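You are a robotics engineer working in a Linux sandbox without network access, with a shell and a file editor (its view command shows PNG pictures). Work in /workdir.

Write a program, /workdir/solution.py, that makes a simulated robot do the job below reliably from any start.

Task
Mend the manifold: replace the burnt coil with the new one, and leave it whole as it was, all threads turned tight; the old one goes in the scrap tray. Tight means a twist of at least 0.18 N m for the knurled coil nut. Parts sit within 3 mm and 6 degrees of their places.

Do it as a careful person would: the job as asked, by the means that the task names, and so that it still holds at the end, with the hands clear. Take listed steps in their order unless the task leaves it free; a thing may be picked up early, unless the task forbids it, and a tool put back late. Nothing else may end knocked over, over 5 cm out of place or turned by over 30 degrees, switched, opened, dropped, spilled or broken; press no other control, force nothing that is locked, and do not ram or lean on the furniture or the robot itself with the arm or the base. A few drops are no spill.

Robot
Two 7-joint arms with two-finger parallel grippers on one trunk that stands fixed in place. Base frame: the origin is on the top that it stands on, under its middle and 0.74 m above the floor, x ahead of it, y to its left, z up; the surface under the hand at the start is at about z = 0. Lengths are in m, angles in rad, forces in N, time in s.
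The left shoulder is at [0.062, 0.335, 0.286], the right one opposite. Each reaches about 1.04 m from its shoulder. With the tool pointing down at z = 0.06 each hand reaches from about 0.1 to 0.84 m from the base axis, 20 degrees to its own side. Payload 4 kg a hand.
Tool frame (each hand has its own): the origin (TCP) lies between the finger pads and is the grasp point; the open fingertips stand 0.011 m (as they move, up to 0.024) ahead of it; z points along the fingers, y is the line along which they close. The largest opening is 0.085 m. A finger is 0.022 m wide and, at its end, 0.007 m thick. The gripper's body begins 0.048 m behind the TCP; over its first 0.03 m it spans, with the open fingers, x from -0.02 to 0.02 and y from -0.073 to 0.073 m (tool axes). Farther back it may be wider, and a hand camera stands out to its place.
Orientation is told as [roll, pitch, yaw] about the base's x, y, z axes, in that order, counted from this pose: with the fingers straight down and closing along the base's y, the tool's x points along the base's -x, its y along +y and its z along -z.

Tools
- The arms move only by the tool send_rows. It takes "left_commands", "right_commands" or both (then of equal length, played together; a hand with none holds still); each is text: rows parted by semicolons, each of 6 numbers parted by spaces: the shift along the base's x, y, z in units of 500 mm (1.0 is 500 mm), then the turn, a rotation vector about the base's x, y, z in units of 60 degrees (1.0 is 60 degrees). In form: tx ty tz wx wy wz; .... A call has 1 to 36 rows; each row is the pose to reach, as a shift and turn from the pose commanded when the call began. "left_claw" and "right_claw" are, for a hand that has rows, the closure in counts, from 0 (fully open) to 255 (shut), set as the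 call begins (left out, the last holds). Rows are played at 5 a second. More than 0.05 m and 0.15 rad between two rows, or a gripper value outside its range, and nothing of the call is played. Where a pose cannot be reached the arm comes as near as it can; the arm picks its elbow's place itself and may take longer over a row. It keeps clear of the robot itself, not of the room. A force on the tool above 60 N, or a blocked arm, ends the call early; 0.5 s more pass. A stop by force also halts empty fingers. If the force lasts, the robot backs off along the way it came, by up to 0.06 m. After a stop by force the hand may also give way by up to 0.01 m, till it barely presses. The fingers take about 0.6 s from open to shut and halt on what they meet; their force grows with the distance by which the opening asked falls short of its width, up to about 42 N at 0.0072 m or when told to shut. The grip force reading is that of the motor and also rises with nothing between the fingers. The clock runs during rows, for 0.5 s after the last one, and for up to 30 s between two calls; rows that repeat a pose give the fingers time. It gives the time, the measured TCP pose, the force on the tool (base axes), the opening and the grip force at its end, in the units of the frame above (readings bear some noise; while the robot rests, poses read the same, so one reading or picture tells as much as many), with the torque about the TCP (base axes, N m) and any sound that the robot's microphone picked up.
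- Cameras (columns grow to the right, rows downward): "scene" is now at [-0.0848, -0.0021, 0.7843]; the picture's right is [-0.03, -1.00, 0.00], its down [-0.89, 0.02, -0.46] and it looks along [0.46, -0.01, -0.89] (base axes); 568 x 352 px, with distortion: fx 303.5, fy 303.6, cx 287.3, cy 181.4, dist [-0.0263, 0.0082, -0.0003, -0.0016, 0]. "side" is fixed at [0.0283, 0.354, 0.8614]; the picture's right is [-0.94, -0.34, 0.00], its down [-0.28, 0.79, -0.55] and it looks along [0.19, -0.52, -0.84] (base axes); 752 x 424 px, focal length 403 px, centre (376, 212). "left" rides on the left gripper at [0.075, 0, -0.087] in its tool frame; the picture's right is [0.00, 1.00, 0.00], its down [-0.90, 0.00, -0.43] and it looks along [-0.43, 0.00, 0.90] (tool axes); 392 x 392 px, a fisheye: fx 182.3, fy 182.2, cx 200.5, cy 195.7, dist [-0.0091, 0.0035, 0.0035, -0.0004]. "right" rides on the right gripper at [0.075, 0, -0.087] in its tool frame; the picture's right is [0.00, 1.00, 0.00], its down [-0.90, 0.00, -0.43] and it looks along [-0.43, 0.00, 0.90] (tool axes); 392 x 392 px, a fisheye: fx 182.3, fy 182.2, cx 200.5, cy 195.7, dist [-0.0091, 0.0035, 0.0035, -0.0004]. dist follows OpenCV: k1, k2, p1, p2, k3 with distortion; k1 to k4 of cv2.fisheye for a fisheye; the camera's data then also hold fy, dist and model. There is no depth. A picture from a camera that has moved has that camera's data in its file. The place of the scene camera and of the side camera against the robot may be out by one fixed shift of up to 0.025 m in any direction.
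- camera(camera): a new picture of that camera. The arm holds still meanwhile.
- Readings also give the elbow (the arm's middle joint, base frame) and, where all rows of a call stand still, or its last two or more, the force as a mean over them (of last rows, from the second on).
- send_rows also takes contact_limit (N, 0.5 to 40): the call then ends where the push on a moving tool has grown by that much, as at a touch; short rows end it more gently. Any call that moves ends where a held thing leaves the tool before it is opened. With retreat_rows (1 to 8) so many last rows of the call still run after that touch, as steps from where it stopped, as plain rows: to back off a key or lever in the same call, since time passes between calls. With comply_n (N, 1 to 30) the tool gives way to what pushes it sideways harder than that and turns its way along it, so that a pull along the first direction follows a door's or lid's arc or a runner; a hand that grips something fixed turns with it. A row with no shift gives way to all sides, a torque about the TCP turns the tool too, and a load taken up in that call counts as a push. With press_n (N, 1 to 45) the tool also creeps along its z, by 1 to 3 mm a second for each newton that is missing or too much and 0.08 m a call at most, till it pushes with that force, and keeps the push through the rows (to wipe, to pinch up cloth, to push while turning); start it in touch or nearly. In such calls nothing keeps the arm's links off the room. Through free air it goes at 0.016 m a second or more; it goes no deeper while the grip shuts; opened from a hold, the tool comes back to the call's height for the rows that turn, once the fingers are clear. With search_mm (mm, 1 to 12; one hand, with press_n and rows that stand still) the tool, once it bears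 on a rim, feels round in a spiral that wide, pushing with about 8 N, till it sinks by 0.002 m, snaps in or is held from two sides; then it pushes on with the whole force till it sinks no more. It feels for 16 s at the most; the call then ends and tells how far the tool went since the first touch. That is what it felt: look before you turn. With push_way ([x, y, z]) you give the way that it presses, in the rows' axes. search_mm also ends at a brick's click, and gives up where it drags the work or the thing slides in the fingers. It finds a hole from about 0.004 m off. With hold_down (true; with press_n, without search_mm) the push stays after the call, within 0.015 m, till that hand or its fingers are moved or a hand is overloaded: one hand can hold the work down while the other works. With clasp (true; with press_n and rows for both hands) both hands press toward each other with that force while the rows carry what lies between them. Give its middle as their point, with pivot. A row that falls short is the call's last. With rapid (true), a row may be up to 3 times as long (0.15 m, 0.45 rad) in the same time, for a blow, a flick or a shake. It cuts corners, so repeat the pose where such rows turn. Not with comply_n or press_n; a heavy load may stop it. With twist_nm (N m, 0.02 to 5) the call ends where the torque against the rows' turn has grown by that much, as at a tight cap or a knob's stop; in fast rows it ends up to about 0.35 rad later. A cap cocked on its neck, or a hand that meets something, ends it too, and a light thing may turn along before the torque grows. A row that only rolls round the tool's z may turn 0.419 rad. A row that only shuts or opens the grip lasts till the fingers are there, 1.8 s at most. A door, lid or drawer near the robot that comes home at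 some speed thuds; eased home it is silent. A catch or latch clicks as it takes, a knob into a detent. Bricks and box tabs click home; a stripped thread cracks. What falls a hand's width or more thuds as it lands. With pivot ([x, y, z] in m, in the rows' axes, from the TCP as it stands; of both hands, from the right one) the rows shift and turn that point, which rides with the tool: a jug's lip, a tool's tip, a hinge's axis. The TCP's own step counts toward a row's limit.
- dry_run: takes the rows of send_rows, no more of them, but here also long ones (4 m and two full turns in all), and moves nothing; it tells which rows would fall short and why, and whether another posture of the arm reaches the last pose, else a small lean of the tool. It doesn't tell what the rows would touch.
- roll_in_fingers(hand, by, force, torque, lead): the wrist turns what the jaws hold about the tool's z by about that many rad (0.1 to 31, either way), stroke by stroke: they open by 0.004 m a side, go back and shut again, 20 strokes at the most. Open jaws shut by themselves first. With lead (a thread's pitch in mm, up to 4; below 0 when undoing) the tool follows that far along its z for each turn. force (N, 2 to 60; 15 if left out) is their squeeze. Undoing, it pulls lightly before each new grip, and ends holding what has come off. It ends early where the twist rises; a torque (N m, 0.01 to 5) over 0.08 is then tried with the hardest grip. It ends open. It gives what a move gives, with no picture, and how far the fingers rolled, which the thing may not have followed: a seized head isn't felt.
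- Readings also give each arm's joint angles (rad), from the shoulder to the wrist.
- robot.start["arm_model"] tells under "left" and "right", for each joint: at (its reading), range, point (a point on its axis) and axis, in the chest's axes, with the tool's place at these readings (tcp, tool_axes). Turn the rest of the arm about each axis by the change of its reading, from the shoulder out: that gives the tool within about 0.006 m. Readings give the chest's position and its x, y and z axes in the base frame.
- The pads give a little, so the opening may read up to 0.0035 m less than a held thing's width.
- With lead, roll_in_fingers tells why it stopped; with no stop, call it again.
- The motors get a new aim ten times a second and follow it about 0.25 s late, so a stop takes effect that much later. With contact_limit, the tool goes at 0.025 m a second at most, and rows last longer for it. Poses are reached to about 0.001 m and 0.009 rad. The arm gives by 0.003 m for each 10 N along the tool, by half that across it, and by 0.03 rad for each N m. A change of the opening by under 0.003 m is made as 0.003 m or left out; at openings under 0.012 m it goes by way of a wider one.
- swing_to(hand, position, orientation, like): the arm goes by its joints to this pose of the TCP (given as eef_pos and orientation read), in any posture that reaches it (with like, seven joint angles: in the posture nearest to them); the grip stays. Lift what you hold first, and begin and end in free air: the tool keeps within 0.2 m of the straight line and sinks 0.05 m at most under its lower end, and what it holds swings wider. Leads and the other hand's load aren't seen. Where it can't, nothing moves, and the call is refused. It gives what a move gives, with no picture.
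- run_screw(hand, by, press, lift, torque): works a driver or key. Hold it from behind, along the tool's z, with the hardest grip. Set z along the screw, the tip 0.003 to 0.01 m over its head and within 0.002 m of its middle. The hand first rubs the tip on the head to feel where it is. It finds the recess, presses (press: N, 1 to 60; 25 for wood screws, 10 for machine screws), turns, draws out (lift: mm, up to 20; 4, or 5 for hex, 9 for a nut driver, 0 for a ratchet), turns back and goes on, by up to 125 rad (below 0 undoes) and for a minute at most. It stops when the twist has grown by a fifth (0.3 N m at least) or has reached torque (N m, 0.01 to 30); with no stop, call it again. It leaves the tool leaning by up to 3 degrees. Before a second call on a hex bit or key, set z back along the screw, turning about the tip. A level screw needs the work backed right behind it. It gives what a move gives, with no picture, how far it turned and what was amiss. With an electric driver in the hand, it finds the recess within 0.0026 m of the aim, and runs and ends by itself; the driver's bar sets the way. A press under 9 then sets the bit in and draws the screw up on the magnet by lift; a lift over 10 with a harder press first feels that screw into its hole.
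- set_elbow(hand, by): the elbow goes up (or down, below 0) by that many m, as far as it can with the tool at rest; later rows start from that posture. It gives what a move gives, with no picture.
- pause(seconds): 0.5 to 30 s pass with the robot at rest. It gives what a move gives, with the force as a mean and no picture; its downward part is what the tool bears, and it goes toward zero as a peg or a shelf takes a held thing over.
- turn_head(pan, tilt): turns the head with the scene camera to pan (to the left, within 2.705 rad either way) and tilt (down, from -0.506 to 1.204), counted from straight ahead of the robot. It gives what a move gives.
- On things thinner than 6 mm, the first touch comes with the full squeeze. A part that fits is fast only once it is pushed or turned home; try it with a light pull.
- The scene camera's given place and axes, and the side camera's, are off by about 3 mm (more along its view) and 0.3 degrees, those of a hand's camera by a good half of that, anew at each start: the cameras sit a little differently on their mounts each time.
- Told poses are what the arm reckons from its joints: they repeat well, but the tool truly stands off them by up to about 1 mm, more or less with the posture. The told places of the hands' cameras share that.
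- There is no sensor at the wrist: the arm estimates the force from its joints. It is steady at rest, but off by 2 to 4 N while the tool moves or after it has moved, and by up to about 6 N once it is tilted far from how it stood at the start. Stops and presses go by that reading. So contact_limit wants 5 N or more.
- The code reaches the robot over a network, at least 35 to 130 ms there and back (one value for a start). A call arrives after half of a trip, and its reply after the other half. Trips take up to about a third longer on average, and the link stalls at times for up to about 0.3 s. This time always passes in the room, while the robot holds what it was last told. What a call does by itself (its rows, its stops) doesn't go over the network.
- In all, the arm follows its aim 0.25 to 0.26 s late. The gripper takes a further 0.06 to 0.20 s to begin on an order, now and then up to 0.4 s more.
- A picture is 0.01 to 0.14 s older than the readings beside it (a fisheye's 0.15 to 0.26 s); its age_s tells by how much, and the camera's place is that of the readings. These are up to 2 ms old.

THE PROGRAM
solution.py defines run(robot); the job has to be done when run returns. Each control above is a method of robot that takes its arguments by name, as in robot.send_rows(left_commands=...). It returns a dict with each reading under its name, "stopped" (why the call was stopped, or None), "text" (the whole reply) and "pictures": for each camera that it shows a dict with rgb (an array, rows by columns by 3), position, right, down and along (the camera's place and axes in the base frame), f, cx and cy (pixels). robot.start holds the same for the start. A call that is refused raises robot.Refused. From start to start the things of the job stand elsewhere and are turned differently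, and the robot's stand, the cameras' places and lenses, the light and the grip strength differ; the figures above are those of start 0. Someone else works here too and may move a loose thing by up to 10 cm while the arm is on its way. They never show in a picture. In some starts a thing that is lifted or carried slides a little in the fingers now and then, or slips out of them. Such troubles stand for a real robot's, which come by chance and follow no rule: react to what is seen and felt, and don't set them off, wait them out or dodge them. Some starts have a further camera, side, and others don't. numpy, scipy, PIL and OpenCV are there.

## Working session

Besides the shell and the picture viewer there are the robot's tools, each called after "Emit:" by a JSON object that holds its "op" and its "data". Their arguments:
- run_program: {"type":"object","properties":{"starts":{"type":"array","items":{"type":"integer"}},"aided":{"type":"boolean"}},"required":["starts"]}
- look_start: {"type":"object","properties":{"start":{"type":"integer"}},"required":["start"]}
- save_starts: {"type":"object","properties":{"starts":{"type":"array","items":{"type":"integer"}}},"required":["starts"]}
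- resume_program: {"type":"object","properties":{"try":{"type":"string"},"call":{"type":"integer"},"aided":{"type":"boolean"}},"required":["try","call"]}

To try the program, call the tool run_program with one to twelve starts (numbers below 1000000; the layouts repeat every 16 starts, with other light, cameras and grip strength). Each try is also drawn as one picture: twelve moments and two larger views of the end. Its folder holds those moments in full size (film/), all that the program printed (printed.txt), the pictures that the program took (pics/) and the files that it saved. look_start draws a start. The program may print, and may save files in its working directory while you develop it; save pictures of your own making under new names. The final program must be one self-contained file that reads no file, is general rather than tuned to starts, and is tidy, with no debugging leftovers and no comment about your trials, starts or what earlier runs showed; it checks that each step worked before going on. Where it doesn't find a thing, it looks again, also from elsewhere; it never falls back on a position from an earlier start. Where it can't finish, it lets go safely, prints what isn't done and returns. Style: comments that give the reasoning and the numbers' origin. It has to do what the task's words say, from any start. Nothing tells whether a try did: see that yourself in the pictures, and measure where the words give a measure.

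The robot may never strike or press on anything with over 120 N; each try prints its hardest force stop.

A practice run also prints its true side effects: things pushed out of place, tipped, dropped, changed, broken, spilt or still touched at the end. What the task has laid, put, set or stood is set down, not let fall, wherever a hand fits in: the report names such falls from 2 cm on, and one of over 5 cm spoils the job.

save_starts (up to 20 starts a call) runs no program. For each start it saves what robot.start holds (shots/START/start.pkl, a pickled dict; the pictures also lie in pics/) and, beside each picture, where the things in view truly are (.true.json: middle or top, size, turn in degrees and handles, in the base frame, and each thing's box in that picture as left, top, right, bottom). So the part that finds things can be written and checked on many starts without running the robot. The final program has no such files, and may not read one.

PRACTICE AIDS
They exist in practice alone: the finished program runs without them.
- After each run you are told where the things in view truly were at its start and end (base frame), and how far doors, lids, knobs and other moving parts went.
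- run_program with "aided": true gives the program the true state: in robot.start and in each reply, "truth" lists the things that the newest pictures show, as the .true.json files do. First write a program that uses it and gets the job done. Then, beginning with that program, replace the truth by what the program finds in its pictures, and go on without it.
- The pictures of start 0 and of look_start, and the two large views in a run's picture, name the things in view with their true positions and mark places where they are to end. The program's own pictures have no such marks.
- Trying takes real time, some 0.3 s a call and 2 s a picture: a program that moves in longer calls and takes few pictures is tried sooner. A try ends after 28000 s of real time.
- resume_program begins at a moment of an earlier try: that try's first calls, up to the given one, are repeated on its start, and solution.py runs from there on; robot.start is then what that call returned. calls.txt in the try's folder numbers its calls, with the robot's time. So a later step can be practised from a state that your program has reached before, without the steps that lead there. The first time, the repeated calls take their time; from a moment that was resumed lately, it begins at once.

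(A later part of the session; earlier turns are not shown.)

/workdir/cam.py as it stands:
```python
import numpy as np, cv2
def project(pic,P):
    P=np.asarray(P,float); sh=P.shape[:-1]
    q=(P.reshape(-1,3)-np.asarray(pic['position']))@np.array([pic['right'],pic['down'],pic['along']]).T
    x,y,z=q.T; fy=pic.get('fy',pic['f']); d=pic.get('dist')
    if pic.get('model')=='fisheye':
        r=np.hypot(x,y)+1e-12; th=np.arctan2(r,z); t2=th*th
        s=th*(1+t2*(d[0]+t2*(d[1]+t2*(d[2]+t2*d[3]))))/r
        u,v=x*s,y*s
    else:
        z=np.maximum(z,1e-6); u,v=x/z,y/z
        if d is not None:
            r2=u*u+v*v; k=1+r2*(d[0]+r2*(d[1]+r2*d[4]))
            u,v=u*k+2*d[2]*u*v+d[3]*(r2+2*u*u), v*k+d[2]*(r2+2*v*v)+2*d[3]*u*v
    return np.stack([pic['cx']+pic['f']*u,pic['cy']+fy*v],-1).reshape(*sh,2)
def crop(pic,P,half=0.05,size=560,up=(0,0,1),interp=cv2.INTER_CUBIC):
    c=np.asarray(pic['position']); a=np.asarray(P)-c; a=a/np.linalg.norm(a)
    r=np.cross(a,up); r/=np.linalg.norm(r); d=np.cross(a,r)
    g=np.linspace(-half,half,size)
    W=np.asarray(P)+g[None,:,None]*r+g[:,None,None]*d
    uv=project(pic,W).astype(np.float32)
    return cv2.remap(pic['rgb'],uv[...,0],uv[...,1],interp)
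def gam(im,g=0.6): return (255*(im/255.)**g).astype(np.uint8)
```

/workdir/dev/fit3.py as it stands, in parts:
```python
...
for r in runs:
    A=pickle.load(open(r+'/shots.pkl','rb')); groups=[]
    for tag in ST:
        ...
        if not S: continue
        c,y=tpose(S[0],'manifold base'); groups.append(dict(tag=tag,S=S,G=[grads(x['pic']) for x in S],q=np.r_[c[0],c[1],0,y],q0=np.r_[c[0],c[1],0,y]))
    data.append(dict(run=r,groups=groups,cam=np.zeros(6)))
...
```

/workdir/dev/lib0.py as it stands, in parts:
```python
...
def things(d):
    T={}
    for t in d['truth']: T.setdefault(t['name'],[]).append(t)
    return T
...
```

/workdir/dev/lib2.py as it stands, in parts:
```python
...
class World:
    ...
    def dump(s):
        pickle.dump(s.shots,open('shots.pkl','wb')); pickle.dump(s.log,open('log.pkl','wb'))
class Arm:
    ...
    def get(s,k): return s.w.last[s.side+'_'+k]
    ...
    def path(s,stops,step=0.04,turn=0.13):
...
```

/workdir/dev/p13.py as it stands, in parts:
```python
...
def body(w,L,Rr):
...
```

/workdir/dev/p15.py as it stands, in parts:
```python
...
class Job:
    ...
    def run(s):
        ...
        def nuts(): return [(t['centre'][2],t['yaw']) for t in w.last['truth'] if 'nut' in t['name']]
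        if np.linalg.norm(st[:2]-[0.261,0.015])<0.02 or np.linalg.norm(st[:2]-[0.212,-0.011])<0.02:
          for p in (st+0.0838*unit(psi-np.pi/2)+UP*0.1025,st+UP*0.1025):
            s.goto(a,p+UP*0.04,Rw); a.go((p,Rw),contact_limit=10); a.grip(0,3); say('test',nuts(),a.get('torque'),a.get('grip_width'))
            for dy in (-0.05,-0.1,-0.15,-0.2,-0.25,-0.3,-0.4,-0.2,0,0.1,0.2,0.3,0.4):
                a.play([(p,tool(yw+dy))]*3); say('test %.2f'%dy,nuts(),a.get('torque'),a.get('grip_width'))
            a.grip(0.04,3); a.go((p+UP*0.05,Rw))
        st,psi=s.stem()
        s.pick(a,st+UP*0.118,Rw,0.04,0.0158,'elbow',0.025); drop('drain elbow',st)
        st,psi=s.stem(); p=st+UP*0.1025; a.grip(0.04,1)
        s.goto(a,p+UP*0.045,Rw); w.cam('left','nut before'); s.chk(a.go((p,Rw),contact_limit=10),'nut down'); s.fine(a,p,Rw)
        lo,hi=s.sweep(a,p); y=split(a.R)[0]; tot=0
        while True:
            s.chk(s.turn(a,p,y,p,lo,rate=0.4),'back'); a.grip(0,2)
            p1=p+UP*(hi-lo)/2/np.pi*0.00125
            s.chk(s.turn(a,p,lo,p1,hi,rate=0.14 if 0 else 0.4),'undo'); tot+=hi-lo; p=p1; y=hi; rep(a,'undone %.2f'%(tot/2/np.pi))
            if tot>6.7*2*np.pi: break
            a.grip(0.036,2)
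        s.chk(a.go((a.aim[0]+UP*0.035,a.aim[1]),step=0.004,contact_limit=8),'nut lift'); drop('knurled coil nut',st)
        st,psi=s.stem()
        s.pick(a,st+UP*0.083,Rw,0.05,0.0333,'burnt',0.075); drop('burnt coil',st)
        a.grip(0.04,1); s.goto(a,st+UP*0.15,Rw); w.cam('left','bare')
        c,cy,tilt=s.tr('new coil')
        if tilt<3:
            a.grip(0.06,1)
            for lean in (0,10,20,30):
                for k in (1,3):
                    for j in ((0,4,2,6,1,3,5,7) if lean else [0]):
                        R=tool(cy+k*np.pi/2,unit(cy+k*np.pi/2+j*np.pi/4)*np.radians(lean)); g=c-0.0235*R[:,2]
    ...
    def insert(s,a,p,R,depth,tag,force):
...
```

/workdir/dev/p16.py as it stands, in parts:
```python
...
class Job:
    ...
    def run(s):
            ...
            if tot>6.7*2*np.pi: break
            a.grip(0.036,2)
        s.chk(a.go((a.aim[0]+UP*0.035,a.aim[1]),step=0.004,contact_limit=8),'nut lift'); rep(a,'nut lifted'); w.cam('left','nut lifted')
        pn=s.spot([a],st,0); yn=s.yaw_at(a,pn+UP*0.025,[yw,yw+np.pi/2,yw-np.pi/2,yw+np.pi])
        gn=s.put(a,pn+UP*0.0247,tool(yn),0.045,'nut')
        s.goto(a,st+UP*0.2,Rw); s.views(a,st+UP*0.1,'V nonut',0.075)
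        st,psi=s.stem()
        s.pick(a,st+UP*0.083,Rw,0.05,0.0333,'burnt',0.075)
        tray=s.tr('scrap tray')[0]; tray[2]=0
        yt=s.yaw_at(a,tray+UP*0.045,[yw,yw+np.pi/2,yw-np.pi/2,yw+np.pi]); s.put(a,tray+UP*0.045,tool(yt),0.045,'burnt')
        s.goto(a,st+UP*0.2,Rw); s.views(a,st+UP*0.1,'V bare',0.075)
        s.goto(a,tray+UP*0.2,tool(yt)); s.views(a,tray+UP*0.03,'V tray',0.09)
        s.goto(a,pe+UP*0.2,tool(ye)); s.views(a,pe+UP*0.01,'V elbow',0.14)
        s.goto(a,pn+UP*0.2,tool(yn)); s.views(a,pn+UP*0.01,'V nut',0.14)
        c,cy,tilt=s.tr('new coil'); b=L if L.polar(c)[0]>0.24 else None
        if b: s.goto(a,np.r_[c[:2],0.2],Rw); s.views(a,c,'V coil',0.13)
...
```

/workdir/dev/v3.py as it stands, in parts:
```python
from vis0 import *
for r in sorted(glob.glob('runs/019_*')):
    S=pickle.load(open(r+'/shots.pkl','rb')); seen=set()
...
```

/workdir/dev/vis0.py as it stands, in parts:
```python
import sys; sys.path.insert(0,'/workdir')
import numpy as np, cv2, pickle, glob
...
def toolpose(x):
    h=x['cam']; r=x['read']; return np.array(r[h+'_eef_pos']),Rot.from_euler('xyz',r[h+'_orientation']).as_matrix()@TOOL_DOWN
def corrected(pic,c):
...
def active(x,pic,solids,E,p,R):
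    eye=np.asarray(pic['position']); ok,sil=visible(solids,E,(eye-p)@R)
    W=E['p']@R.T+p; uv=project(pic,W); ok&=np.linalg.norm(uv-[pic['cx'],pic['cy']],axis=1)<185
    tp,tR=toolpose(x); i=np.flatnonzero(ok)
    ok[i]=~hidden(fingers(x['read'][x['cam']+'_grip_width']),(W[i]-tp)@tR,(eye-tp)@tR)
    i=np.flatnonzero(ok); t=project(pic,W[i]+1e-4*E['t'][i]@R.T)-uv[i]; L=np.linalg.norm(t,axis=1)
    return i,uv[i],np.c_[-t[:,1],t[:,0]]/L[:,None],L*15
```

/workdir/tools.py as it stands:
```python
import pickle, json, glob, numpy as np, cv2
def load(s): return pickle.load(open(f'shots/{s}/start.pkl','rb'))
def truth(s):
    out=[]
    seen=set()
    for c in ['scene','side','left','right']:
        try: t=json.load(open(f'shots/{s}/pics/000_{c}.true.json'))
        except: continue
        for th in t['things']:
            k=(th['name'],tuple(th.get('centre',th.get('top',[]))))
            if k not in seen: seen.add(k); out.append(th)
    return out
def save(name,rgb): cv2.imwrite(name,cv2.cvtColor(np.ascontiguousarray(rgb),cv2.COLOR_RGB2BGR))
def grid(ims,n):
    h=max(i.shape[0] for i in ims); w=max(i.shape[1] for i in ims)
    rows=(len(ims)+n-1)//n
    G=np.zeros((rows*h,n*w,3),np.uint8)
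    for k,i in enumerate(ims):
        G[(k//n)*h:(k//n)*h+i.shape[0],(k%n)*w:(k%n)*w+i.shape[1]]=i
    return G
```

```bash
mkdir -p /workdir/src && cd /workdir && cat > src/a_head.py <<'E'
import itertools
import re

import cv2
import numpy as np
from numpy.linalg import inv, norm
from scipy import ndimage
from scipy.spatial.transform import Rotation

# ---------------------------------------------------------------- geometry
# Poses are 4 x 4 matrices in the base frame.

MM = 1e-3
X, Y, Z = np.eye(3)
TOOL_DOWN = np.diag([-1.0, 1.0, -1.0])  # the tool's axes at roll = pitch = yaw = 0


def rot(vector):
    return Rotation.from_rotvec(vector).as_matrix()


def rotvec(matrix):
    return Rotation.from_matrix(matrix).as_rotvec()


def wrap(angle):
    return (angle + np.pi) % (2 * np.pi) - np.pi


def heading(angle):
    return np.array([np.cos(angle), np.sin(angle), 0.0])


def pose(place=(0, 0, 0), axes=np.eye(3)):
    matrix = np.eye(4)
    matrix[:3, :3], matrix[:3, 3] = axes, place
    return matrix


def placed(at, points):
    return points @ at[:3, :3].T + at[:3, 3]


def shifted(at, by):
    return pose(by) @ at


def turned(at, by):
    """The pose turned about its own origin by a rotation vector in base axes."""
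    return pose(at[:3, 3], rot(by) @ at[:3, :3])


def apart(a, b):
    """Distance and angle between two poses."""
    return norm(a[:3, 3] - b[:3, 3]), norm(rotvec(a[:3, :3] @ b[:3, :3].T))


def righting(axis):
    """The smallest turn that makes `axis` point up."""
    about = np.cross(axis, Z)
    return about / max(norm(about), 1e-9) * np.arctan2(norm(about), axis[2])


def tool(place, yaw, lean=(0, 0, 0)):
    """A tool pose: fingers down, turned by `yaw`, then tipped by the rotation vector `lean`."""
    return pose(place, rot(lean) @ rot(Z * yaw) @ TOOL_DOWN)


def yaw_and_lean(at):
    lean = -righting(-at[:3, 2])
    level = rot(-lean) @ at[:3, :3] @ TOOL_DOWN
    return np.arctan2(level[1, 0], level[0, 0]), lean


E
cat > src/b_models.py <<'E'
# ---------------------------------------------------------------- shapes
# Sizes are in mm, measured in close pictures of the things.


class Solid:
    """A convex prism: a polygon across `axis`, drawn out over `span`."""

    def __init__(self, polygon, axis, span, paint, smooth=False):
        def spatial(flat, along):
            return np.roll(np.column_stack([np.full(len(flat), along), flat]), axis, 1)

        polygon = np.array(polygon, float)
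        low, high = (spatial(polygon, end) * MM for end in span)
        step = np.roll(polygon, -1, 0) - polygon
        sides = spatial(step[:, ::-1] * [1, -1] / norm(step, axis=1)[:, None], 0.0)
        cap = np.eye(3)[axis]
        self.paint = paint
        self.corners = np.vstack([low, high])
        self.normals = np.vstack([sides, -cap, cap])
        self.offsets = (self.normals @ self.corners.T).max(1)
        # An edge is its two ends and, on a round side, the two faces that meet in it:
        # there it shows only where it is the outline.
        self.edges = []
        for i in range(len(polygon)):
            faces = (sides[i - 1], sides[i]) if smooth else (0 * cap, 0 * cap)
            self.edges += [(low[i], high[i], *faces)]
            self.edges += [(ring[i - 1], ring[i], 0 * cap, 0 * cap) for ring in (low, high)]


def box(x, y, z, paint=None):
    (x0, x1), (y0, y1) = sorted(x), sorted(y)
    return Solid([(x0, y0), (x1, y0), (x1, y1), (x0, y1)], 2, sorted(z), paint)


def rod(middle, radius, axis, span, paint=None):
    angles = np.arange(16) * np.pi / 8
    ring = radius * 1.01 * np.column_stack([np.cos(angles), np.sin(angles)])  # 1.01: same area
    return Solid(middle + ring, axis, sorted(span), paint, smooth=True)


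def both(half, middle=0.0):
    return middle - half, middle + half


class Shape:
    """Solids that move together, with points along their edges for matching pictures."""

    def __init__(self, solids, spacing=1.5 * MM):
        self.paints = [s.paint for s in solids]
        self.corners = np.vstack([s.corners for s in solids])
        self.normals = np.vstack([s.normals for s in solids])
        # Shrunk by a hair, so that no solid hides its own edges.
        self.offsets = np.concatenate([s.offsets for s in solids]) - 0.02 * MM
        self.first = np.cumsum([0] + [len(s.normals) for s in solids[:-1]])
        rows = []
        for a, b, *faces in (edge for s in solids for edge in s.edges):
            count = round(norm(b - a) / spacing)
            rows += [(a + (b - a) * (k + 0.5) / count, (b - a) / count, *faces) for k in range(count)]
        self.points, self.steps, *self.faces = np.array(rows).transpose(1, 0, 2)

    def cast(self, at, eye, targets):
        """Where the rays from `eye` first meet the shape (1 is at the target), and in which solid."""
        rate = (targets - eye) @ at[:3, :3] @ self.normals.T + 1e-12
        way = (self.offsets - self.normals @ placed(inv(at), eye)) / rate
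        enter = np.maximum.reduceat(np.where(rate < 0, way, 0), self.first, 1)
        leave = np.minimum.reduceat(np.where(rate > 0, way, np.inf), self.first, 1)
        enter[enter >= leave] = np.inf
        return enter.min(1), enter.argmin(1)

    def foot(self, at):
        return placed(at, self.corners)[:, 2].min()


# The parts have their origin on the bore at half height, z up the stem, y to the manifold's back.
def coil_solids(band, body, x=0.0, z=0.0):
    solids = [box(both(16.4, x), both(12), both(17.4, z), band),
              box(both(9.6, x), (-21, -16.7), (z + 1.5, z + 12.5), body)]  # the plug
    for side in (-1, 1):
        solids += [box(both(14.6, x), (side * 12, side * 16.7), both(15.5, z), body),
                   rod((x, 0), 5.3, 2, (z + side * 17.4, z + side * 17.5), "black")]
    return solids


def nut_solids(x=0.0, z=0.0):
    return [rod((x, 0), 13, 2, both(5.8, z), "white"),
            rod((x, 0), 3.8, 2, (z + 5.8, z + 5.9), "bore"),
            rod((x, 0), 3.8, 2, (z - 5.8, z - 5.9), "bore")]


def elbow_solids(x=0.0, z=0.0):
    return [rod((x, 0), 7.9, 2, (z - 9.8, z + 8.2), "green"),
            rod((z + 4.4, x), 3.5, 1, (0, 21.4), "green"),  # the spout
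            rod((x, 0), 3.4, 2, (z - 9.8, z - 9.9), "black")]


COIL_SHAPE = Shape(coil_solids("steel", "black") + [box(both(11), (-16.8, -16.7), (-11, -4), "print")])
BURNT_SHAPE = Shape(coil_solids("burnt", "burnt"))
NUT_SHAPE = Shape(nut_solids())
ELBOW_SHAPE = Shape(elbow_solids())

# The manifold's origin is under its middle. The blue coil's stack is at +x and never changes;
# whatever is on the other stem is left out, and hides what lies behind it.
STEM = 42
MANIFOLD = Shape([box(both(88), both(51.6), (0, 8), "grey"),
                  box(both(63.7), both(13.5), (8, 33.7), "brass"),
                  box(both(66), (17.6, 20.9), (8, 52.2), "wall"),
                  rod((0, 21.5), 3.6, 0, both(80.5), "brass"),
                  rod((21.5, 0), 8.3, 1, (-20, 0), "brass"),
                  rod((21.5, 0), 3.2, 1, (-31, 0), "brass"),
                  box((-81.7, -2.7), (-49.5, -35), (8, 8.1), "print")]
                 + coil_solids("steel", "blue", STEM, 58.8) + nut_solids(STEM, 82.9)
                 + elbow_solids(STEM, 103), 2.5 * MM)
STACK = Shape([box(both(18.5, -STEM), (-23, 18.5), (40, 78)), rod((-STEM, 0), 14.5, 2, (78, 92)),
               box(both(9.5, -STEM), (-9.5, 23), (92, 114))])
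TRAY = Shape([box(both(62), both(52), (0, 4), "red")]
             + [box((s * 62, s * 65), both(55), (0, 30), "red") for s in (-1, 1)]
             + [box(both(62), (s * 52, s * 55), (0, 30), "red") for s in (-1, 1)], 3 * MM)


def fingertip(opening):
    """How far the fingertips stand ahead of the TCP: they ride on 57 mm links."""
    return np.sqrt(0.0571 ** 2 - (opening / 2 - 0.0049) ** 2) - 0.032


def hand_solids(opening):
    """The gripper in its tool frame: pads, finger backs, links and body."""
    half, tip = opening / 2 / MM, fingertip(opening) / MM
    solids = [box(both(20), both(45), (-78, -48)), rod((0, 0), 46, 2, (-150, -78))]
    for side in (-1, 1):
        solids += [box(both(11), (side * half, side * (half + 8)), (tip - 40, tip)),
                   box(both(11), (side * (half + 8), side * (half + 17)), (tip - 45, tip - 12)),
                   box(both(20), (side * (half + 2), side * (half / 4 + 62)), (-78, tip - 40))]
    return solids


E
cat > src/c_vision.py <<'E'
# ---------------------------------------------------------------- seeing

# The table in 4 mm cells, as far as the arms work on it.
CELL = 0.004
GRID = np.stack(np.meshgrid(np.arange(-0.12, 0.64, CELL), np.arange(-0.85, 0.85, CELL), [0.0],
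                            indexing="ij"), -1)[:, :, 0]

# Colours as log ratios to the table around them, which takes out light and colour cast:
# mean and spread of brightness, red over green and blue over green.
PAINTS = {
    "table": ((0, 0, 0), (0.2, 0.03, 0.035)),
    "black": ((-1.3, 0.15, 0.1), (0.4, 0.12, 0.12)),
    "burnt": ((-1.2, 0.4, -0.05), (0.4, 0.2, 0.15)),
    "steel": ((0, 0.15, -0.1), (0.4, 0.08, 0.12)),
    "print": ((-0.2, 0.15, 0.05), (0.4, 0.08, 0.1)),
    "white": ((0.15, 0.1, 0.05), (0.25, 0.05, 0.05)),
    "bore": ((-0.6, 0.1, 0), (0.5, 0.1, 0.1)),
    "green": ((-0.6, -0.5, -0.3), (0.35, 0.2, 0.15)),
    "blue": ((-0.6, -0.2, 0.4), (0.45, 0.15, 0.2)),
    "brass": ((-0.3, 0.3, -0.7), (0.4, 0.12, 0.3)),
    "grey": ((0, 0.1, 0.1), (0.3, 0.05, 0.05)),
    "wall": ((-0.7, 0.15, 0), (0.5, 0.1, 0.2)),
    "red": ((-0.7, 1.1, 0), (0.4, 0.35, 0.15)),
}
SLOTS = 8  # edge directions told apart


def blur(image, sigma):
    return cv2.GaussianBlur(image, (0, 0), sigma)


def sample(image, pixels):
    pixels = pixels.astype(np.float32)
    return cv2.remap(image, pixels[..., 0], pixels[..., 1], cv2.INTER_LINEAR)


class View:
    """A picture with its camera, and the things known to stand in the way."""

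    def __init__(self, picture, screens=(), trim=np.zeros(6)):
        self.picture, self.screens = picture, list(screens)
        self.aim(trim)
        rgb = picture["rgb"].astype(np.float32)
        smooth = blur(rgb, 0.6)
        self.slopes = [cv2.Sobel(smooth, -1, *order, ksize=1) / 2 for order in ((1, 0), (0, 1))]
        self.tone = self.relative_tone(rgb)
        self.evidence = self.weigh()

    def aim(self, trim):
        """Place the camera; `trim` is its shift and turn on its mount, in its own axes."""
        axes = np.column_stack([self.picture[key] for key in ("right", "down", "along")])
        self.eye, self.axes = self.picture["position"] + axes @ trim[:3], axes @ rot(trim[3:])

    def project(self, points):
        camera = self.picture
        x, y, z = np.moveaxis((points - self.eye) @ self.axes, -1, 0)
        k = camera.get("dist", np.zeros(5))
        if camera.get("model") == "fisheye":
            off = np.hypot(x, y) + 1e-12
            angle = np.arctan2(off, z)
            scale = angle * np.polyval([*k[3::-1], 1], angle ** 2) / off
            u, v = x * scale, y * scale
        else:
            x, y = np.clip([x, y] / np.maximum(z, 1e-6), -2, 2)
            r2 = x * x + y * y
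            scale = np.polyval([k[4], k[1], k[0], 1], r2)
            u = x * scale + 2 * k[2] * x * y + k[3] * (r2 + 2 * x * x)
            v = y * scale + 2 * k[3] * x * y + k[2] * (r2 + 2 * y * y)
        # The camera's data count from a pixel's corner, arrays from its middle.
        return np.stack([camera["cx"] + camera["f"] * u,
                         camera["cy"] + camera.get("fy", camera["f"]) * v], -1) - 0.5

    def sees(self, points, screens=()):
        pixels = self.project(points)
        clear = np.all((pixels > 4) & (pixels < np.array(self.tone.shape[1::-1]) - 5), -1)
        for shape, at in [*self.screens, *screens]:
            clear &= shape.cast(at, self.eye, points)[0] > 1
        return clear

    def relative_tone(self, rgb):
        """Colours against the table's, which is the commonest bright one in front of the robot."""
        r, g, b = np.moveaxis(np.log(rgb + 10), -1, 0)
        tone = np.dstack([(r + g + b) / 3, r - g, b - g])
        smooth = blur(tone, 1.5)
        near = GRID[(abs(GRID[..., 0] - 0.15) < 0.17) & (norm((GRID - self.eye)[..., :2], axis=-1) < 0.5)]
        seen = sample(smooth, self.project(near)[:, None])[:, 0]
        seen = seen[seen[:, 0] > np.log(70)]
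        steps = np.linspace(-0.5, 0.5, 101)
        counts = blur(np.histogram2d(seen[:, 1], seen[:, 2], [steps, steps])[0], 1.5)
        hue = steps[list(np.unravel_index(counts.argmax(), counts.shape))] + 0.005
        table = ((norm(smooth[..., 1:] - hue, axis=-1) < 0.05) & (smooth[..., 0] > np.log(60))).astype(float)
        weight = blur(table, 15)
        light = blur(table * tone[..., 0], 15) + 0.02 * np.median(seen[:, 0] if len(seen) else 5)
        return (tone - np.dstack([light / (weight + 0.02), *(np.full_like(light, h) for h in hue)])).astype(np.float32)

    def weigh(self):
        """Per pixel: how much it speaks for an edge of each direction, and for each paint."""
        layers = []
        size = norm(np.stack(self.slopes), axis=(0, -1))
        for angle in np.arange(SLOTS) * np.pi / SLOTS:
            across = norm(self.slopes[0] * np.cos(angle) + self.slopes[1] * np.sin(angle), axis=-1)
            strength = np.maximum(2 * across ** 2 - size ** 2, 0)  # nil beyond 45 degrees off
            layers.append(1.5 * strength / (strength + 15 ** 2) - 0.4)
        # Any colour may turn up on a thing (glare, blur) or in the background.
        stray = 0.3
        density = [np.exp(-0.5 * (((self.tone - mean) / spread) ** 2).sum(-1)) / (15.7 * np.prod(spread))
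                   for mean, spread in PAINTS.values()]
        background = 0.5 * density[0] + 0.5 * np.mean(density, 0) + stray
        layers += [np.clip(np.log((d + stray) / background) / 2, -1, 1) for d in density]
        return np.stack(layers, -1).astype(np.float32)

    def edges(self, shape, at, screens=()):
        """The shape's visible edge points: places, pixels, normals and lengths in the picture."""
        sight = placed(inv(at), self.eye) - shape.points
        keep = np.prod([(sight * face).sum(1) for face in shape.faces], 0) <= 0
        points, steps = placed(at, shape.points[keep]), shape.steps[keep] @ at[:3, :3].T
        keep = (shape.cast(at, self.eye, points)[0] > 0.998) & self.sees(points, screens)
        points, steps = points[keep], steps[keep]
        pixels = self.project(points)
        along = (self.project(points + steps / 10) - pixels) * 10
        lengths = norm(along, axis=1) + 1e-9
        return points, pixels, along[:, ::-1] * [-1, 1] / lengths[:, None], lengths

    def marks(self, shape, at, screens=()):
        """What the shape would show at this pose: pixels, their evidence layers and weights."""
        _, pixels, normals, lengths = self.edges(shape, at, screens)
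        slots = np.rint(np.arctan2(normals[:, 1], normals[:, 0]) / np.pi * SLOTS).astype(int) % SLOTS
        # Paint is sampled by a square net of rays over the shape.
        corners = placed(at, shape.corners)
        ahead = corners.mean(0) - self.eye
        right = np.cross(self.axes[:, 1], ahead)
        frame = np.array([v / norm(v) for v in (right, np.cross(ahead, right), ahead)])
        flat = (corners - self.eye) @ frame.T
        flat = flat[:, :2] / flat[:, 2:]
        mesh = np.sqrt(np.prod(np.ptp(flat, axis=0)) / 300)
        u, v = np.meshgrid(*(np.arange(f.min() + mesh / 2, f.max(), mesh) for f in flat.T))
        rays = np.column_stack([u.ravel(), v.ravel(), np.ones(u.size)]) @ frame
        way, solid = shape.cast(at, self.eye, self.eye + rays)
        hit = np.isfinite(way)
        points = self.eye + rays[hit] * way[hit, None]
        keep = self.sees(points, screens)
        paints = np.array([SLOTS + list(PAINTS).index(p) for p in shape.paints])[solid[hit][keep]]
        area = (mesh * self.picture["f"]) ** 2
        return (np.vstack([pixels, self.project(points[keep])]), np.r_[slots, paints],
                np.r_[lengths, np.full(len(paints), area / 4)])


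def score(shape, at, views, screens=()):
    """The evidence for a pose, in all and per unit of what should show (-1 to 1)."""
    total, weight = 0.0, 1e-6
    for view in views:
        pixels, layers, weights = view.marks(shape, at, screens)
        u, v = np.rint(pixels).astype(int).T
        total += weights @ view.evidence[v, u, layers]
        weight += weights.sum()
    return total, total / weight


def search(shape, poses, shifts, views, screens=(), keep=6):
    """Try every pose at every shift; return the best ones that differ from each other."""
    middle = poses[0][:3, 3]
    totals = np.zeros((len(poses), len(shifts)))
    for view in views:
        # Over so short a way a shift just slides the picture.
        spread = blur(view.evidence, 0.8)
        height, width, depth = spread.shape
        slide = np.rint(view.project(middle + shifts) - view.project(middle)).astype(int)
        slides, which = np.unique(slide @ [depth, depth * width], return_inverse=True)
        for total, at in zip(totals, poses):
            pixels, layers, weights = view.marks(shape, at, screens)
            cells = np.rint(pixels).astype(int) @ [depth, depth * width] + layers
            total += (weights @ spread.take(cells[:, None] + slides, mode="clip"))[which]
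    found = []
    for k in np.argsort(-totals.max(1)):
        at = shifted(poses[k], shifts[totals[k].argmax()])
        if all(apart(at, other)[1] > 0.6 for other in found):
            found.append(at)
        if len(found) == keep:
            break
    return found


def nearest_edges(view, pixels, normals, reach):
    """Offset along each normal to the likeliest edge in the picture, and that edge's strength."""
    offsets = np.linspace(-2.5, 2.5, 21) * reach
    line = pixels[:, None] + offsets[:, None] * normals[:, None]
    slope = norm(sum(sample(s, line) * n[:, None, None] for s, n in zip(view.slopes, normals.T)), axis=-1)
    before, here, after = slope[:, :-2], slope[:, 1:-1], slope[:, 2:]
    merit = here * (here >= before) * (here > after) * np.exp(-(offsets[1:-1] / reach) ** 2 / 4.5)
    best = np.arange(len(line)), merit.argmax(1)
    bend = np.minimum(before - 2 * here + after, -1e-6)
    peak = offsets[1:-1] + np.clip((before - after) / bend / 2, -1, 1) * reach / 4
    return peak[best], np.where(merit[best] > 0, here[best], 0)


def fit(shape, at, views, freedom, screens=(), trim=None, reaches=(3, 2.5, 2, 1.5, 1.2, 1, 1, 1)):
    """Pull the shape's edges onto those in the pictures (robust Gauss-Newton).

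    `freedom` is the expected error of the pose: shift along and turn about the base's axes.
    Given `trim`, the mounting of the views' camera is solved for too, in place.
    """
    # A hand camera sits within about 1.5 mm and 0.2 degrees of where it is told to be.
    mounting = np.repeat([1.5 * MM, 0.003], 3) * (trim is not None)
    stiffness = 1 / np.maximum(np.r_[freedom, mounting], 1e-7) ** 2
    change = np.r_[np.zeros(6), np.zeros(6) if trim is None else trim]
    for reach in reaches:
        normal, pull = np.diag(stiffness), -stiffness * change
        for view in views:
            points, pixels, normals, lengths = view.edges(shape, at, screens)
            if not len(points):
                continue
            offsets, strengths = nearest_edges(view, pixels, normals, reach)
            rate = np.column_stack([((view.project(points + 1e-6 * axis) - pixels) * normals).sum(1) / 1e-6
                                    for axis in (X, Y, Z)])
            jacobian = np.hstack([rate, np.cross(points - at[:3, 3], rate), -rate @ view.axes,
                                  -np.cross(points - view.eye, rate) @ view.axes])
            weights = lengths / 2 * strengths ** 2 / (strengths ** 2 + 15 ** 2) / (1 + (offsets / reach) ** 2) ** 2
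            normal += jacobian.T @ (weights[:, None] * jacobian)
            pull += jacobian.T @ (weights * offsets)
        step = np.linalg.solve(normal, pull)
        change += step
        at = turned(shifted(at, step[:3]), step[3:6])
        if trim is not None:
            trim[:] = change[6:]
            for view in views:
                view.aim(trim)
    return at


E
cat > dev/vv.py <<'E'
import sys,pickle,glob,time,os
sys.path.insert(0,'/workdir')
for f in ('a_head','b_models','c_vision'): exec(compile(open(f'/workdir/src/{f}.py').read(),f,'exec'))
from cam import crop,gam
from tools import save,grid
def shots(r): return pickle.load(open(r+'/shots.pkl','rb'))
def toolpose(x):
    h=x['cam']; r=x['read']; return pose(r[h+'_eef_pos'],Rotation.from_euler('xyz',r[h+'_orientation']).as_matrix()@TOOL_DOWN)
def mkview(x,trim=np.zeros(6)):
    sc=[(Shape(hand_solids(x['read'][x['cam']+'_grip_width']),0.02),toolpose(x))] if x['cam'] in('left','right') else []
    return View(x['pic'],sc,trim)
def tr(x,name,near=None):
    c=[t for t in x['truth'] if t['name']==name]
    if near is not None: c.sort(key=lambda t:norm(np.array(t['centre'])-near))
    return c[0] if c else None
OFF={'manifold base':(0,0,-0.052),'scrap tray':(0,0,-0.015),'new coil':(0,0.002,0),'burnt coil':(0,0.002,0),'drain elbow':(0,-0.007,0),'knurled coil nut':(0,0,0)}
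SH={'manifold base':MANIFOLD,'scrap tray':TRAY,'new coil':COIL_SHAPE,'burnt coil':BURNT_SHAPE,'drain elbow':ELBOW_SHAPE,'knurled coil nut':NUT_SHAPE}
def tpose(t): return pose(t['centre'],rot(Z*np.radians(t['yaw'])))@pose(OFF[t['name']])
def draw(view,items,centre,half,size=300,label=None,g=0.75):
    a=centre-view.eye; dist=norm(a); a=a/dist; r=np.cross(view.axes[:,1],a); r/=norm(r); d=np.cross(a,r)
    gg=np.linspace(-half,half,size); W=centre+gg[None,:,None]*r+gg[:,None,None]*d; uv=view.project(W).astype(np.float32)
    im=gam(cv2.remap(view.picture['rgb'],uv[...,0],uv[...,1],cv2.INTER_CUBIC),g).copy()
    for k,(sh,at) in enumerate(items):
        q=view.edges(sh,at)[0]-view.eye; s=dist/(q@a)
        for u in (np.c_[q@r*s,q@d*s]/half+1)/2*(size-1): cv2.circle(im,(int(round(u[0])),int(round(u[1]))),1 if size>250 else 0,[(255,0,255),(0,255,255),(255,255,0)][k%3],-1)
    if label: cv2.putText(im,label,(2,12),0,0.4,(255,255,255),2); cv2.putText(im,label,(2,12),0,0.4,(0,0,0),1)
    return im
LEVEL=np.array([5e-3,5e-3,0,0,0,0.1])
E
cat > dev/paints.py <<'E'
from vv import *
import collections
data=collections.defaultdict(list); t0=time.time()
def add(v,sh,at,key,screens=()):
    px,l,w=v.marks(sh,at,screens); u,vv=np.rint(px).astype(int).T; names=list(PAINTS)
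    for k in set(l[l>=SLOTS]): data[names[k-SLOTS],key].append(v.tone[vv[l==k],u[l==k]])
for r in sorted(glob.glob('runs/018_*'))+sorted(glob.glob('runs/020_*')):
    S=shots(r); cnt=collections.Counter()
    for x in S:
        tag=x['tag']; cnt[tag]+=1
        if cnt[tag]>3 : continue
        want={'survey':['manifold base','scrap tray','new coil'],'calib':['manifold base','scrap tray'],'V full':['manifold base'],'V coil':['new coil'],'V nut':['knurled coil nut'],'V elbow':['drain elbow'],'V tray':['burnt coil'],
          'coil look':['new coil'],'coil look2':['new coil'],'coil before':['new coil'],'burnt before':['burnt coil'],'burnt put':['burnt coil'],'nut put':['knurled coil nut'],'elbow put':['drain elbow'],'nut look':['knurled coil nut'],'elbow look':['drain elbow']}.get(tag,[])
        if not want or (tag=='survey' and x['cam']=='right'): continue
        v=mkview(x)
        for name in want:
            t=tr(x,name,toolpose(x)[:3,3]*[1,1,0]-Z*0.1 if x['cam']!='scene' else None)
            if t is None or t['tilt']>2 or (name in('drain elbow','knurled coil nut') and t['centre'][2]>0.05): continue
            at=tpose(t); sc=[(STACK,at)] if name=='manifold base' else []
            at=fit(SH[name],at,[v],LEVEL,sc,reaches=(2,1.5,1,1)); add(v,SH[name],at,name+(' far' if tag=='survey' else ''),sc)
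        P=GRID[(abs(GRID[...,0]-0.15)<0.15)&(norm((GRID-v.eye)[...,:2],axis=-1)<0.3)][::10]; P=P[v.sees(P)]
        if len(P): data['table',''].append(sample(v.tone,v.project(P)[:,None])[:,0])
print(time.time()-t0)
for k in sorted(data):
    A=np.vstack(data[k]); q=np.percentile(A,[16,50,84],axis=0); print(k,len(data[k]),q[1].round(2),((q[2]-q[0])/2).round(2),'5-95 lum',np.percentile(A[:,0],[5,95]).round(2))
pickle.dump(dict(data),open('dev/paints.pkl','wb'))
E
python3 dev/paints.py
```

```text
32.6918580532074
('black', 'burnt coil') 43 [-1.95  0.22 -0.04] [0.94 0.16 0.13] 5-95 lum [-2.73 -0.35]
('black', 'new coil') 17 [-1.4   0.13 -0.12] [0.58 0.09 0.15] 5-95 lum [-2.45 -0.42]
('black', 'new coil far') 34 [-0.38  0.09 -0.09] [0.59 0.12 0.13] 5-95 lum [-1.79  0.13]
('blue', 'manifold base') 60 [-0.92 -0.11  0.41] [0.39 0.18 0.21] 5-95 lum [-1.64 -0.38]
('blue', 'manifold base far') 40 [-0.56  0.05  0.04] [0.51 0.13 0.27] 5-95 lum [-1.42  0.08]
('bore', 'knurled coil nut') 33 [-0.89  0.16 -0.11] [0.64 0.06 0.09] 5-95 lum [-2.36 -0.17]
('bore', 'manifold base') 1 [-0.92 -0.07 -0.27] [0. 0. 0.] 5-95 lum [-0.92 -0.92]
('brass', 'manifold base') 60 [-0.5   0.29 -0.72] [0.45 0.11 0.24] 5-95 lum [-1.37  0.05]
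('brass', 'manifold base far') 40 [-0.05  0.11 -0.24] [0.47 0.1  0.3 ] 5-95 lum [-1.37  0.21]
('burnt', 'burnt coil') 43 [-1.72  0.45 -0.24] [0.41 0.18 0.17] 5-95 lum [-2.35 -0.94]
('green', 'drain elbow') 33 [-1.05 -0.61 -0.49] [0.33 0.23 0.14] 5-95 lum [-1.7  -0.55]
('green', 'manifold base') 58 [-0.86 -0.53 -0.42] [0.37 0.23 0.13] 5-95 lum [-1.51 -0.33]
('green', 'manifold base far') 40 [-0.33 -0.15 -0.13] [0.34 0.18 0.16] 5-95 lum [-0.95  0.1 ]
('grey', 'manifold base') 60 [-0.04  0.07  0.06] [0.24 0.03 0.03] 5-95 lum [-0.7  0.2]
('grey', 'manifold base far') 40 [0.05 0.05 0.05] [0.15 0.02 0.04] 5-95 lum [-0.53  0.22]
('print', 'manifold base') 60 [-0.03  0.1  -0.02] [0.26 0.02 0.03] 5-95 lum [-0.53  0.27]
('print', 'manifold base far') 40 [-0.01  0.06  0.02] [0.14 0.04 0.03] 5-95 lum [-0.38  0.17]
('print', 'new coil') 12 [-1.48  0.05 -0.2 ] [0.35 0.09 0.19] 5-95 lum [-2.1  -0.94]
('print', 'new coil far') 12 [-1.15  0.28 -0.31] [0.64 0.29 0.2 ] 5-95 lum [-2.55 -0.23]
('red', 'scrap tray') 35 [-0.73  1.05 -0.08] [0.5  0.4  0.06] 5-95 lum [-2.71 -0.34]
('red', 'scrap tray far') 3 [-0.54  0.81 -0.04] [0.36 0.17 0.04] 5-95 lum [-1.91 -0.32]
('steel', 'manifold base') 60 [-0.56  0.2  -0.23] [0.64 0.14 0.39] 5-95 lum [-1.58  0.15]
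('steel', 'manifold base far') 40 [-0.29  0.08 -0.06] [0.47 0.1  0.25] 5-95 lum [-1.07  0.21]
('steel', 'new coil') 17 [-0.27  0.12 -0.18] [0.33 0.06 0.08] 5-95 lum [-0.78  0.34]
('steel', 'new coil far') 34 [-0.07  0.08 -0.07] [0.47 0.09 0.14] 5-95 lum [-1.39  0.22]
('table', '') 229 [-0.02  0.01 -0.01] [0.38 0.09 0.07] 5-95 lum [-2.46  0.09]
('wall', 'manifold base') 60 [-0.9   0.11 -0.  ] [0.73 0.15 0.28] 5-95 lum [-1.88  0.18]
('wall', 'manifold base far') 40 [-0.47  0.08  0.01] [0.61 0.06 0.1 ] 5-95 lum [-1.44  0.15]
('white', 'knurled coil nut') 33 [ 0.11  0.09 -0.01] [0.24 0.03 0.04] 5-95 lum [-0.56  0.4 ]
('white', 'manifold base') 58 [-0.23  0.09 -0.03] [0.32 0.04 0.07] 5-95 lum [-0.89  0.1 ]
('white', 'manifold base far') 40 [-0.18  0.04 -0.01] [0.37 0.1  0.13] 5-95 lum [-0.99  0.14]
```

```bash
cd /workdir && cat > dev/v7.py <<'E'
from vv import *
ims=[]
for r in ['018_start0','018_start7','018_start9','018_start5','020_start15','018_start2']:
    S=[x for x in shots('runs/'+r) if x['tag']=='survey' and x['cam']!='scene']
    ims+=[cv2.resize(x['pic']['rgb'],(480,480),interpolation=cv2.INTER_CUBIC) for x in S[::-1]]
save('v/a.png',grid(ims,4))
E
python3 dev/v7.py
```

```text
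(no output)
```

View /workdir/v/a.png

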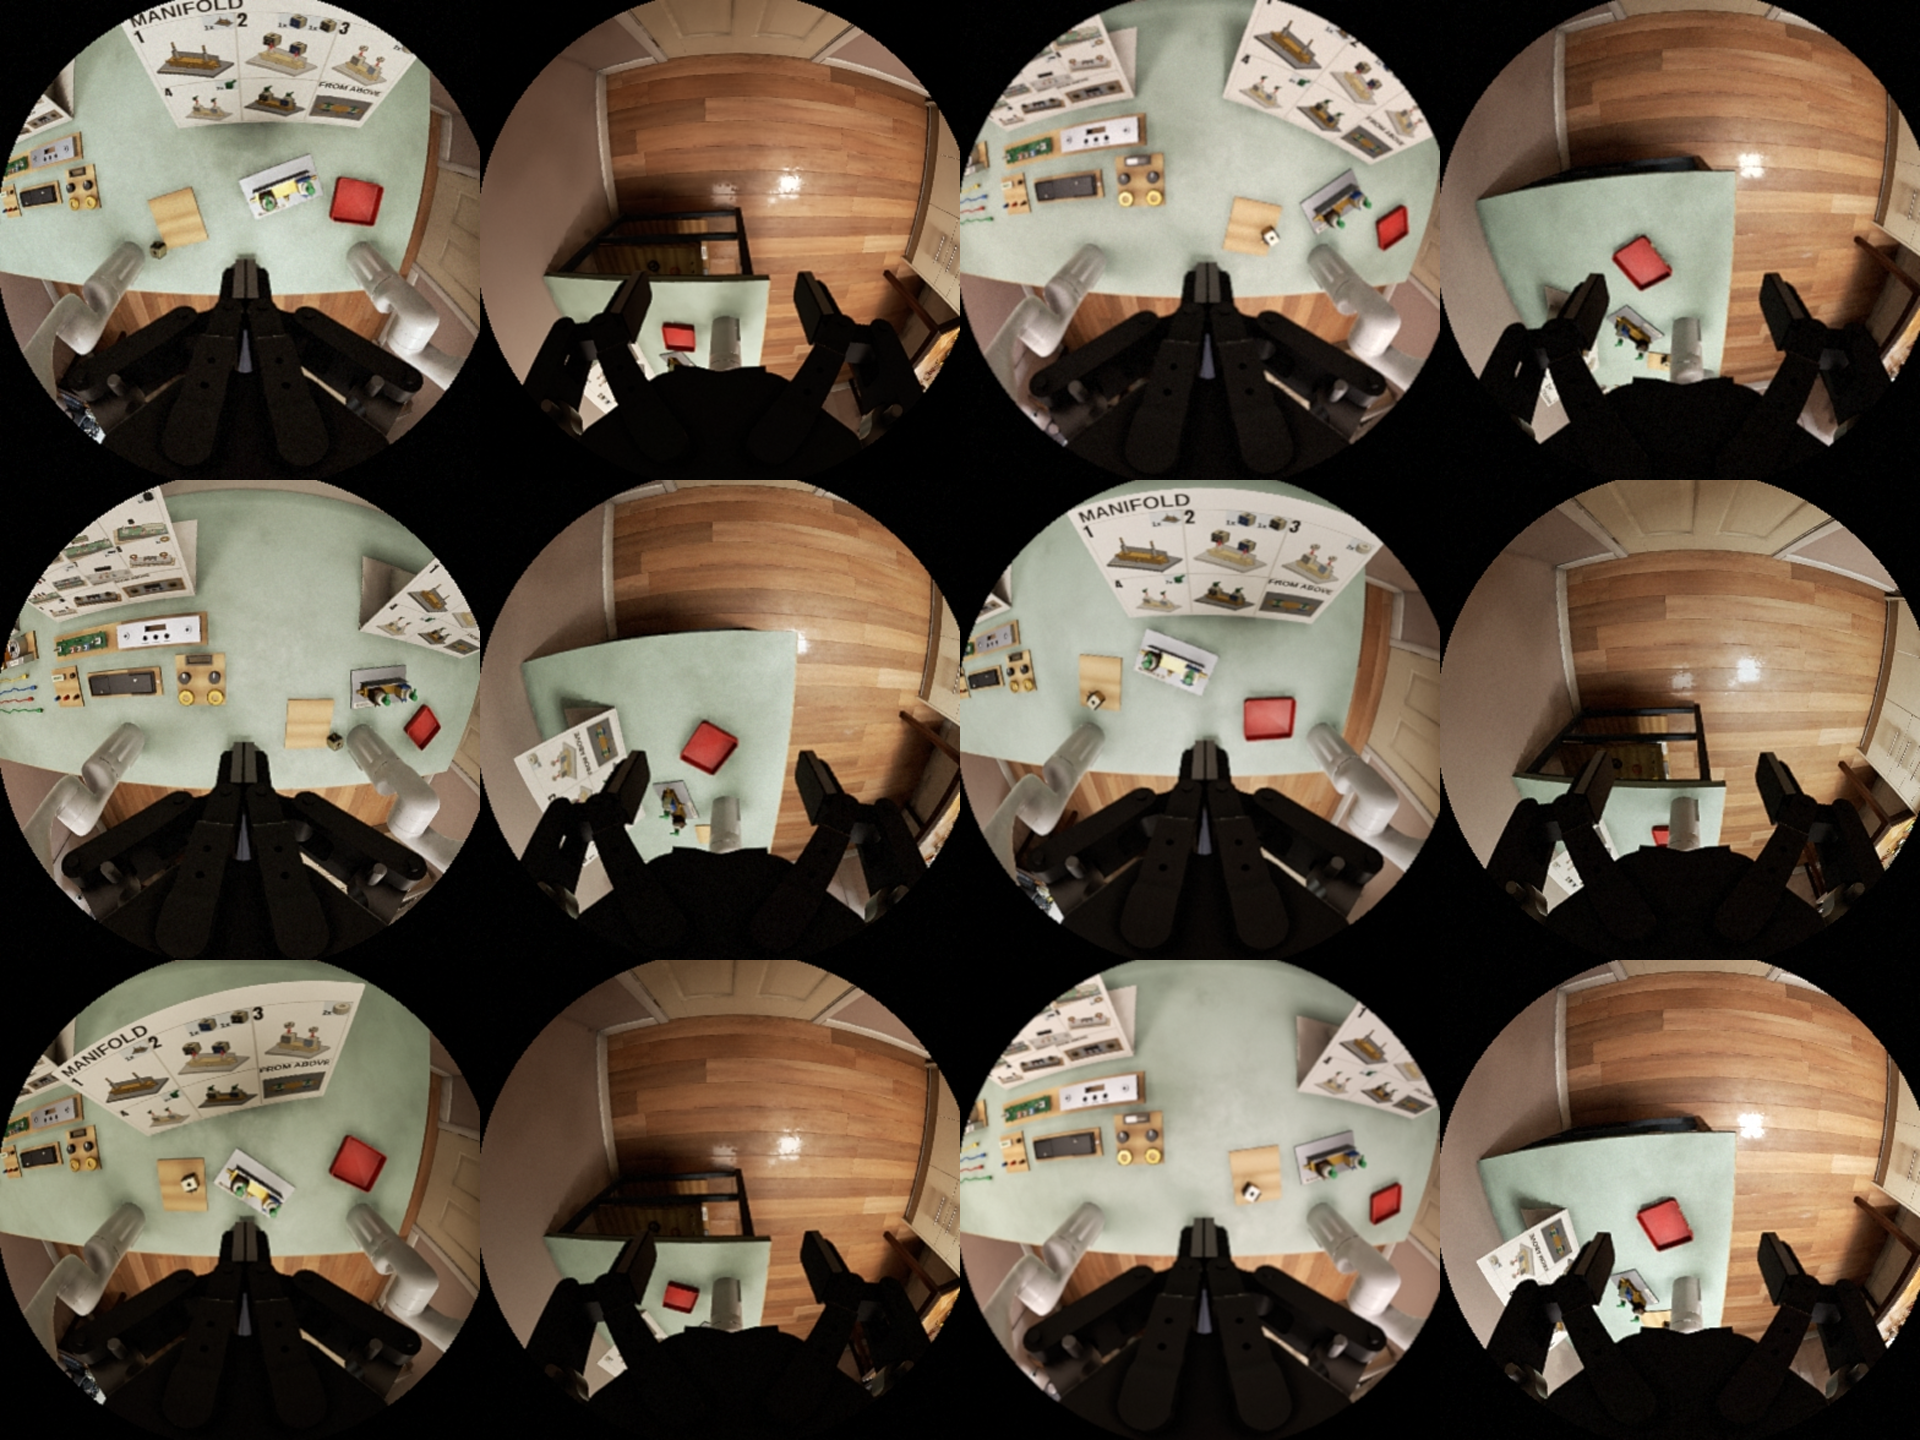

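```bash
cd /workdir && python3 - <<'E'
import re
s=open('src/c_vision.py').read()
a=s.index('PAINTS = {'); b=s.index('SLOTS = 8')
s=s[:a]+'''PAINTS = {
    "table": ((0, 0, 0), (0.15, 0.025, 0.03)),
    "black": ((-1.5, 0.12, -0.08), (0.6, 0.11, 0.15)),
    "burnt": ((-1.65, 0.45, -0.24), (0.45, 0.17, 0.17)),
    "steel": ((-0.25, 0.14, -0.18), (0.45, 0.07, 0.11)),
    "white": ((0.05, 0.09, -0.015), (0.3, 0.035, 0.045)),
    "bore": ((-0.9, 0.15, -0.1), (0.65, 0.08, 0.1)),
    "green": ((-0.85, -0.52, -0.43), (0.4, 0.23, 0.16)),
    "blue": ((-0.85, -0.11, 0.4), (0.4, 0.18, 0.21)),
    "brass": ((-0.4, 0.27, -0.68), (0.45, 0.11, 0.27)),
    "grey": ((-0.04, 0.07, 0.06), (0.25, 0.03, 0.04)),
    "wall": ((-0.8, 0.11, 0), (0.7, 0.12, 0.22)),
    "red": ((-0.7, 1.0, -0.07), (0.5, 0.35, 0.09)),
}
'''+s[b:]
a=s.index('    def project(self'); b=s.index('    def relative_tone')
s=s[:a]+'''    def project(self, points):
        """Pixels by the fisheye model. Its centre counts from a pixel's corner, arrays from the middle."""
        camera = self.picture
        x, y, z = np.moveaxis((points - self.eye) @ self.axes, -1, 0)
        off = np.hypot(x, y) + 1e-12
        angle = np.arctan2(off, z)
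        scale = angle * np.polyval([*camera["dist"][3::-1], 1], angle ** 2) / off
        return np.stack([camera["cx"] + camera["f"] * x * scale,
                         camera["cy"] + camera["fy"] * y * scale], -1) - 0.5

    def sees(self, points, screens=()):
        radius = len(self.picture["rgb"]) / 2  # of the round picture, whose rim is dark
        clear = norm(self.project(points) - radius, axis=-1) < radius - 10
        for shape, at in [*self.screens, *screens]:
            clear &= shape.cast(at, self.eye, points)[0] > 1
        return clear

'''+s[b:]
a=s.index('def nearest_edges')
s=s[:a]+'''def patches(views, paints, size, height, count):
    """Places at that height where the paints stand out in a patch of about that size, best first."""
    points = GRID + Z * height
    layers = [SLOTS + list(PAINTS).index(paint) for paint in paints]
    total = 0
    for view in views:
        plan = sample(view.evidence[..., layers].max(-1), view.project(points)).clip(0)
        total = total + blur(plan, size / 3 / CELL) - blur(plan, size / CELL)
    peaks = (total == ndimage.maximum_filter(total, int(2 * size / CELL))) & (total > 0)
    return points[peaks][np.argsort(-total[peaks])[:count]]


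'''+s[a:]
open('src/c_vision.py','w').write(s)
s=open('src/b_models.py').read()
s=s.replace('''Shape(coil_solids("steel", "black") + [box(both(11), (-16.8, -16.7), (-11, -4), "print")])''','''Shape(coil_solids("steel", "black"))''').replace('(8, 8.1), "print")','(8, 8.1), "white")')
open('src/b_models.py','w').write(s)
E
cat > dev/t_glob.py <<'E'
from vv import *
def lattice(r,step,zs=(0,)):
    g=np.arange(-r,r+1e-9,step); return np.array([(x,y,z) for x in g for y in g for z in zs])
ims=[]
for r in sorted(glob.glob('runs/018_*'))+sorted(glob.glob('runs/019_*'))+sorted(glob.glob('runs/020_*')):
    x=[x for x in shots(r) if x['tag']=='survey' and x['cam']=='left'][0]; v=mkview(x); out=[]; t0=time.time()
    for name,paints,size,h,z,rad,n in (('manifold base',['brass','blue','green'],0.07,0.05,0,0.04,6),('scrap tray',['red'],0.09,0.01,0,0.024,2),('new coil',['black'],0.03,0.025,0.0255,0.015,30)):
        sh=SH[name]; t=tr(x,name); T=tpose(t); P=patches([v],paints,size,h,n); res=[]
        rank=np.argmin(norm(P[:,:2]-T[:2,3],axis=1))
        for p in P:
            at=search(sh,[pose([p[0],p[1],z],rot(Z*y)) for y in np.arange(24)*np.pi/12],lattice(rad,0.003),[v],keep=1)[0]
            at=fit(sh,at,[v],LEVEL,reaches=(2,1.5,1,1)); res.append((score(sh,at,[v]),at))
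        res.sort(key=lambda a:-a[0][0]); d=[norm(a[1][:2,3]-T[:2,3]) for a in res]; k=int(np.argmin(d))
        out.append('%s rank %d/%d err %.1f %.0f  s %.0f %.2f | other %.0f %.2f'%(name[:5],rank,k,d[k]*1e3,np.degrees(apart(res[k][1],T)[1]),*res[k][0],*res[1 if k==0 else 0][0]) if len(res)>1 else 'single')
    print(r[5:],' ; '.join(out),'%.1f'%(time.time()-t0))
E
python3 dev/t_glob.py
```

```text
Traceback (most recent call last):
  File "/workdir/dev/t_glob.py", line 8, in <module>
    sh=SH[name]; t=tr(x,name); T=tpose(t); P=patches([v],paints,size,h,n); res=[]
                                 ~~~~~^^^
  File "/workdir/dev/vv.py", line 18, in tpose
    def tpose(t): return pose(t['centre'],rot(Z*np.radians(t['yaw'])))@pose(OFF[t['name']])
                              ~^^^^^^^^^^
TypeError: 'NoneType' object is not subscriptable
```

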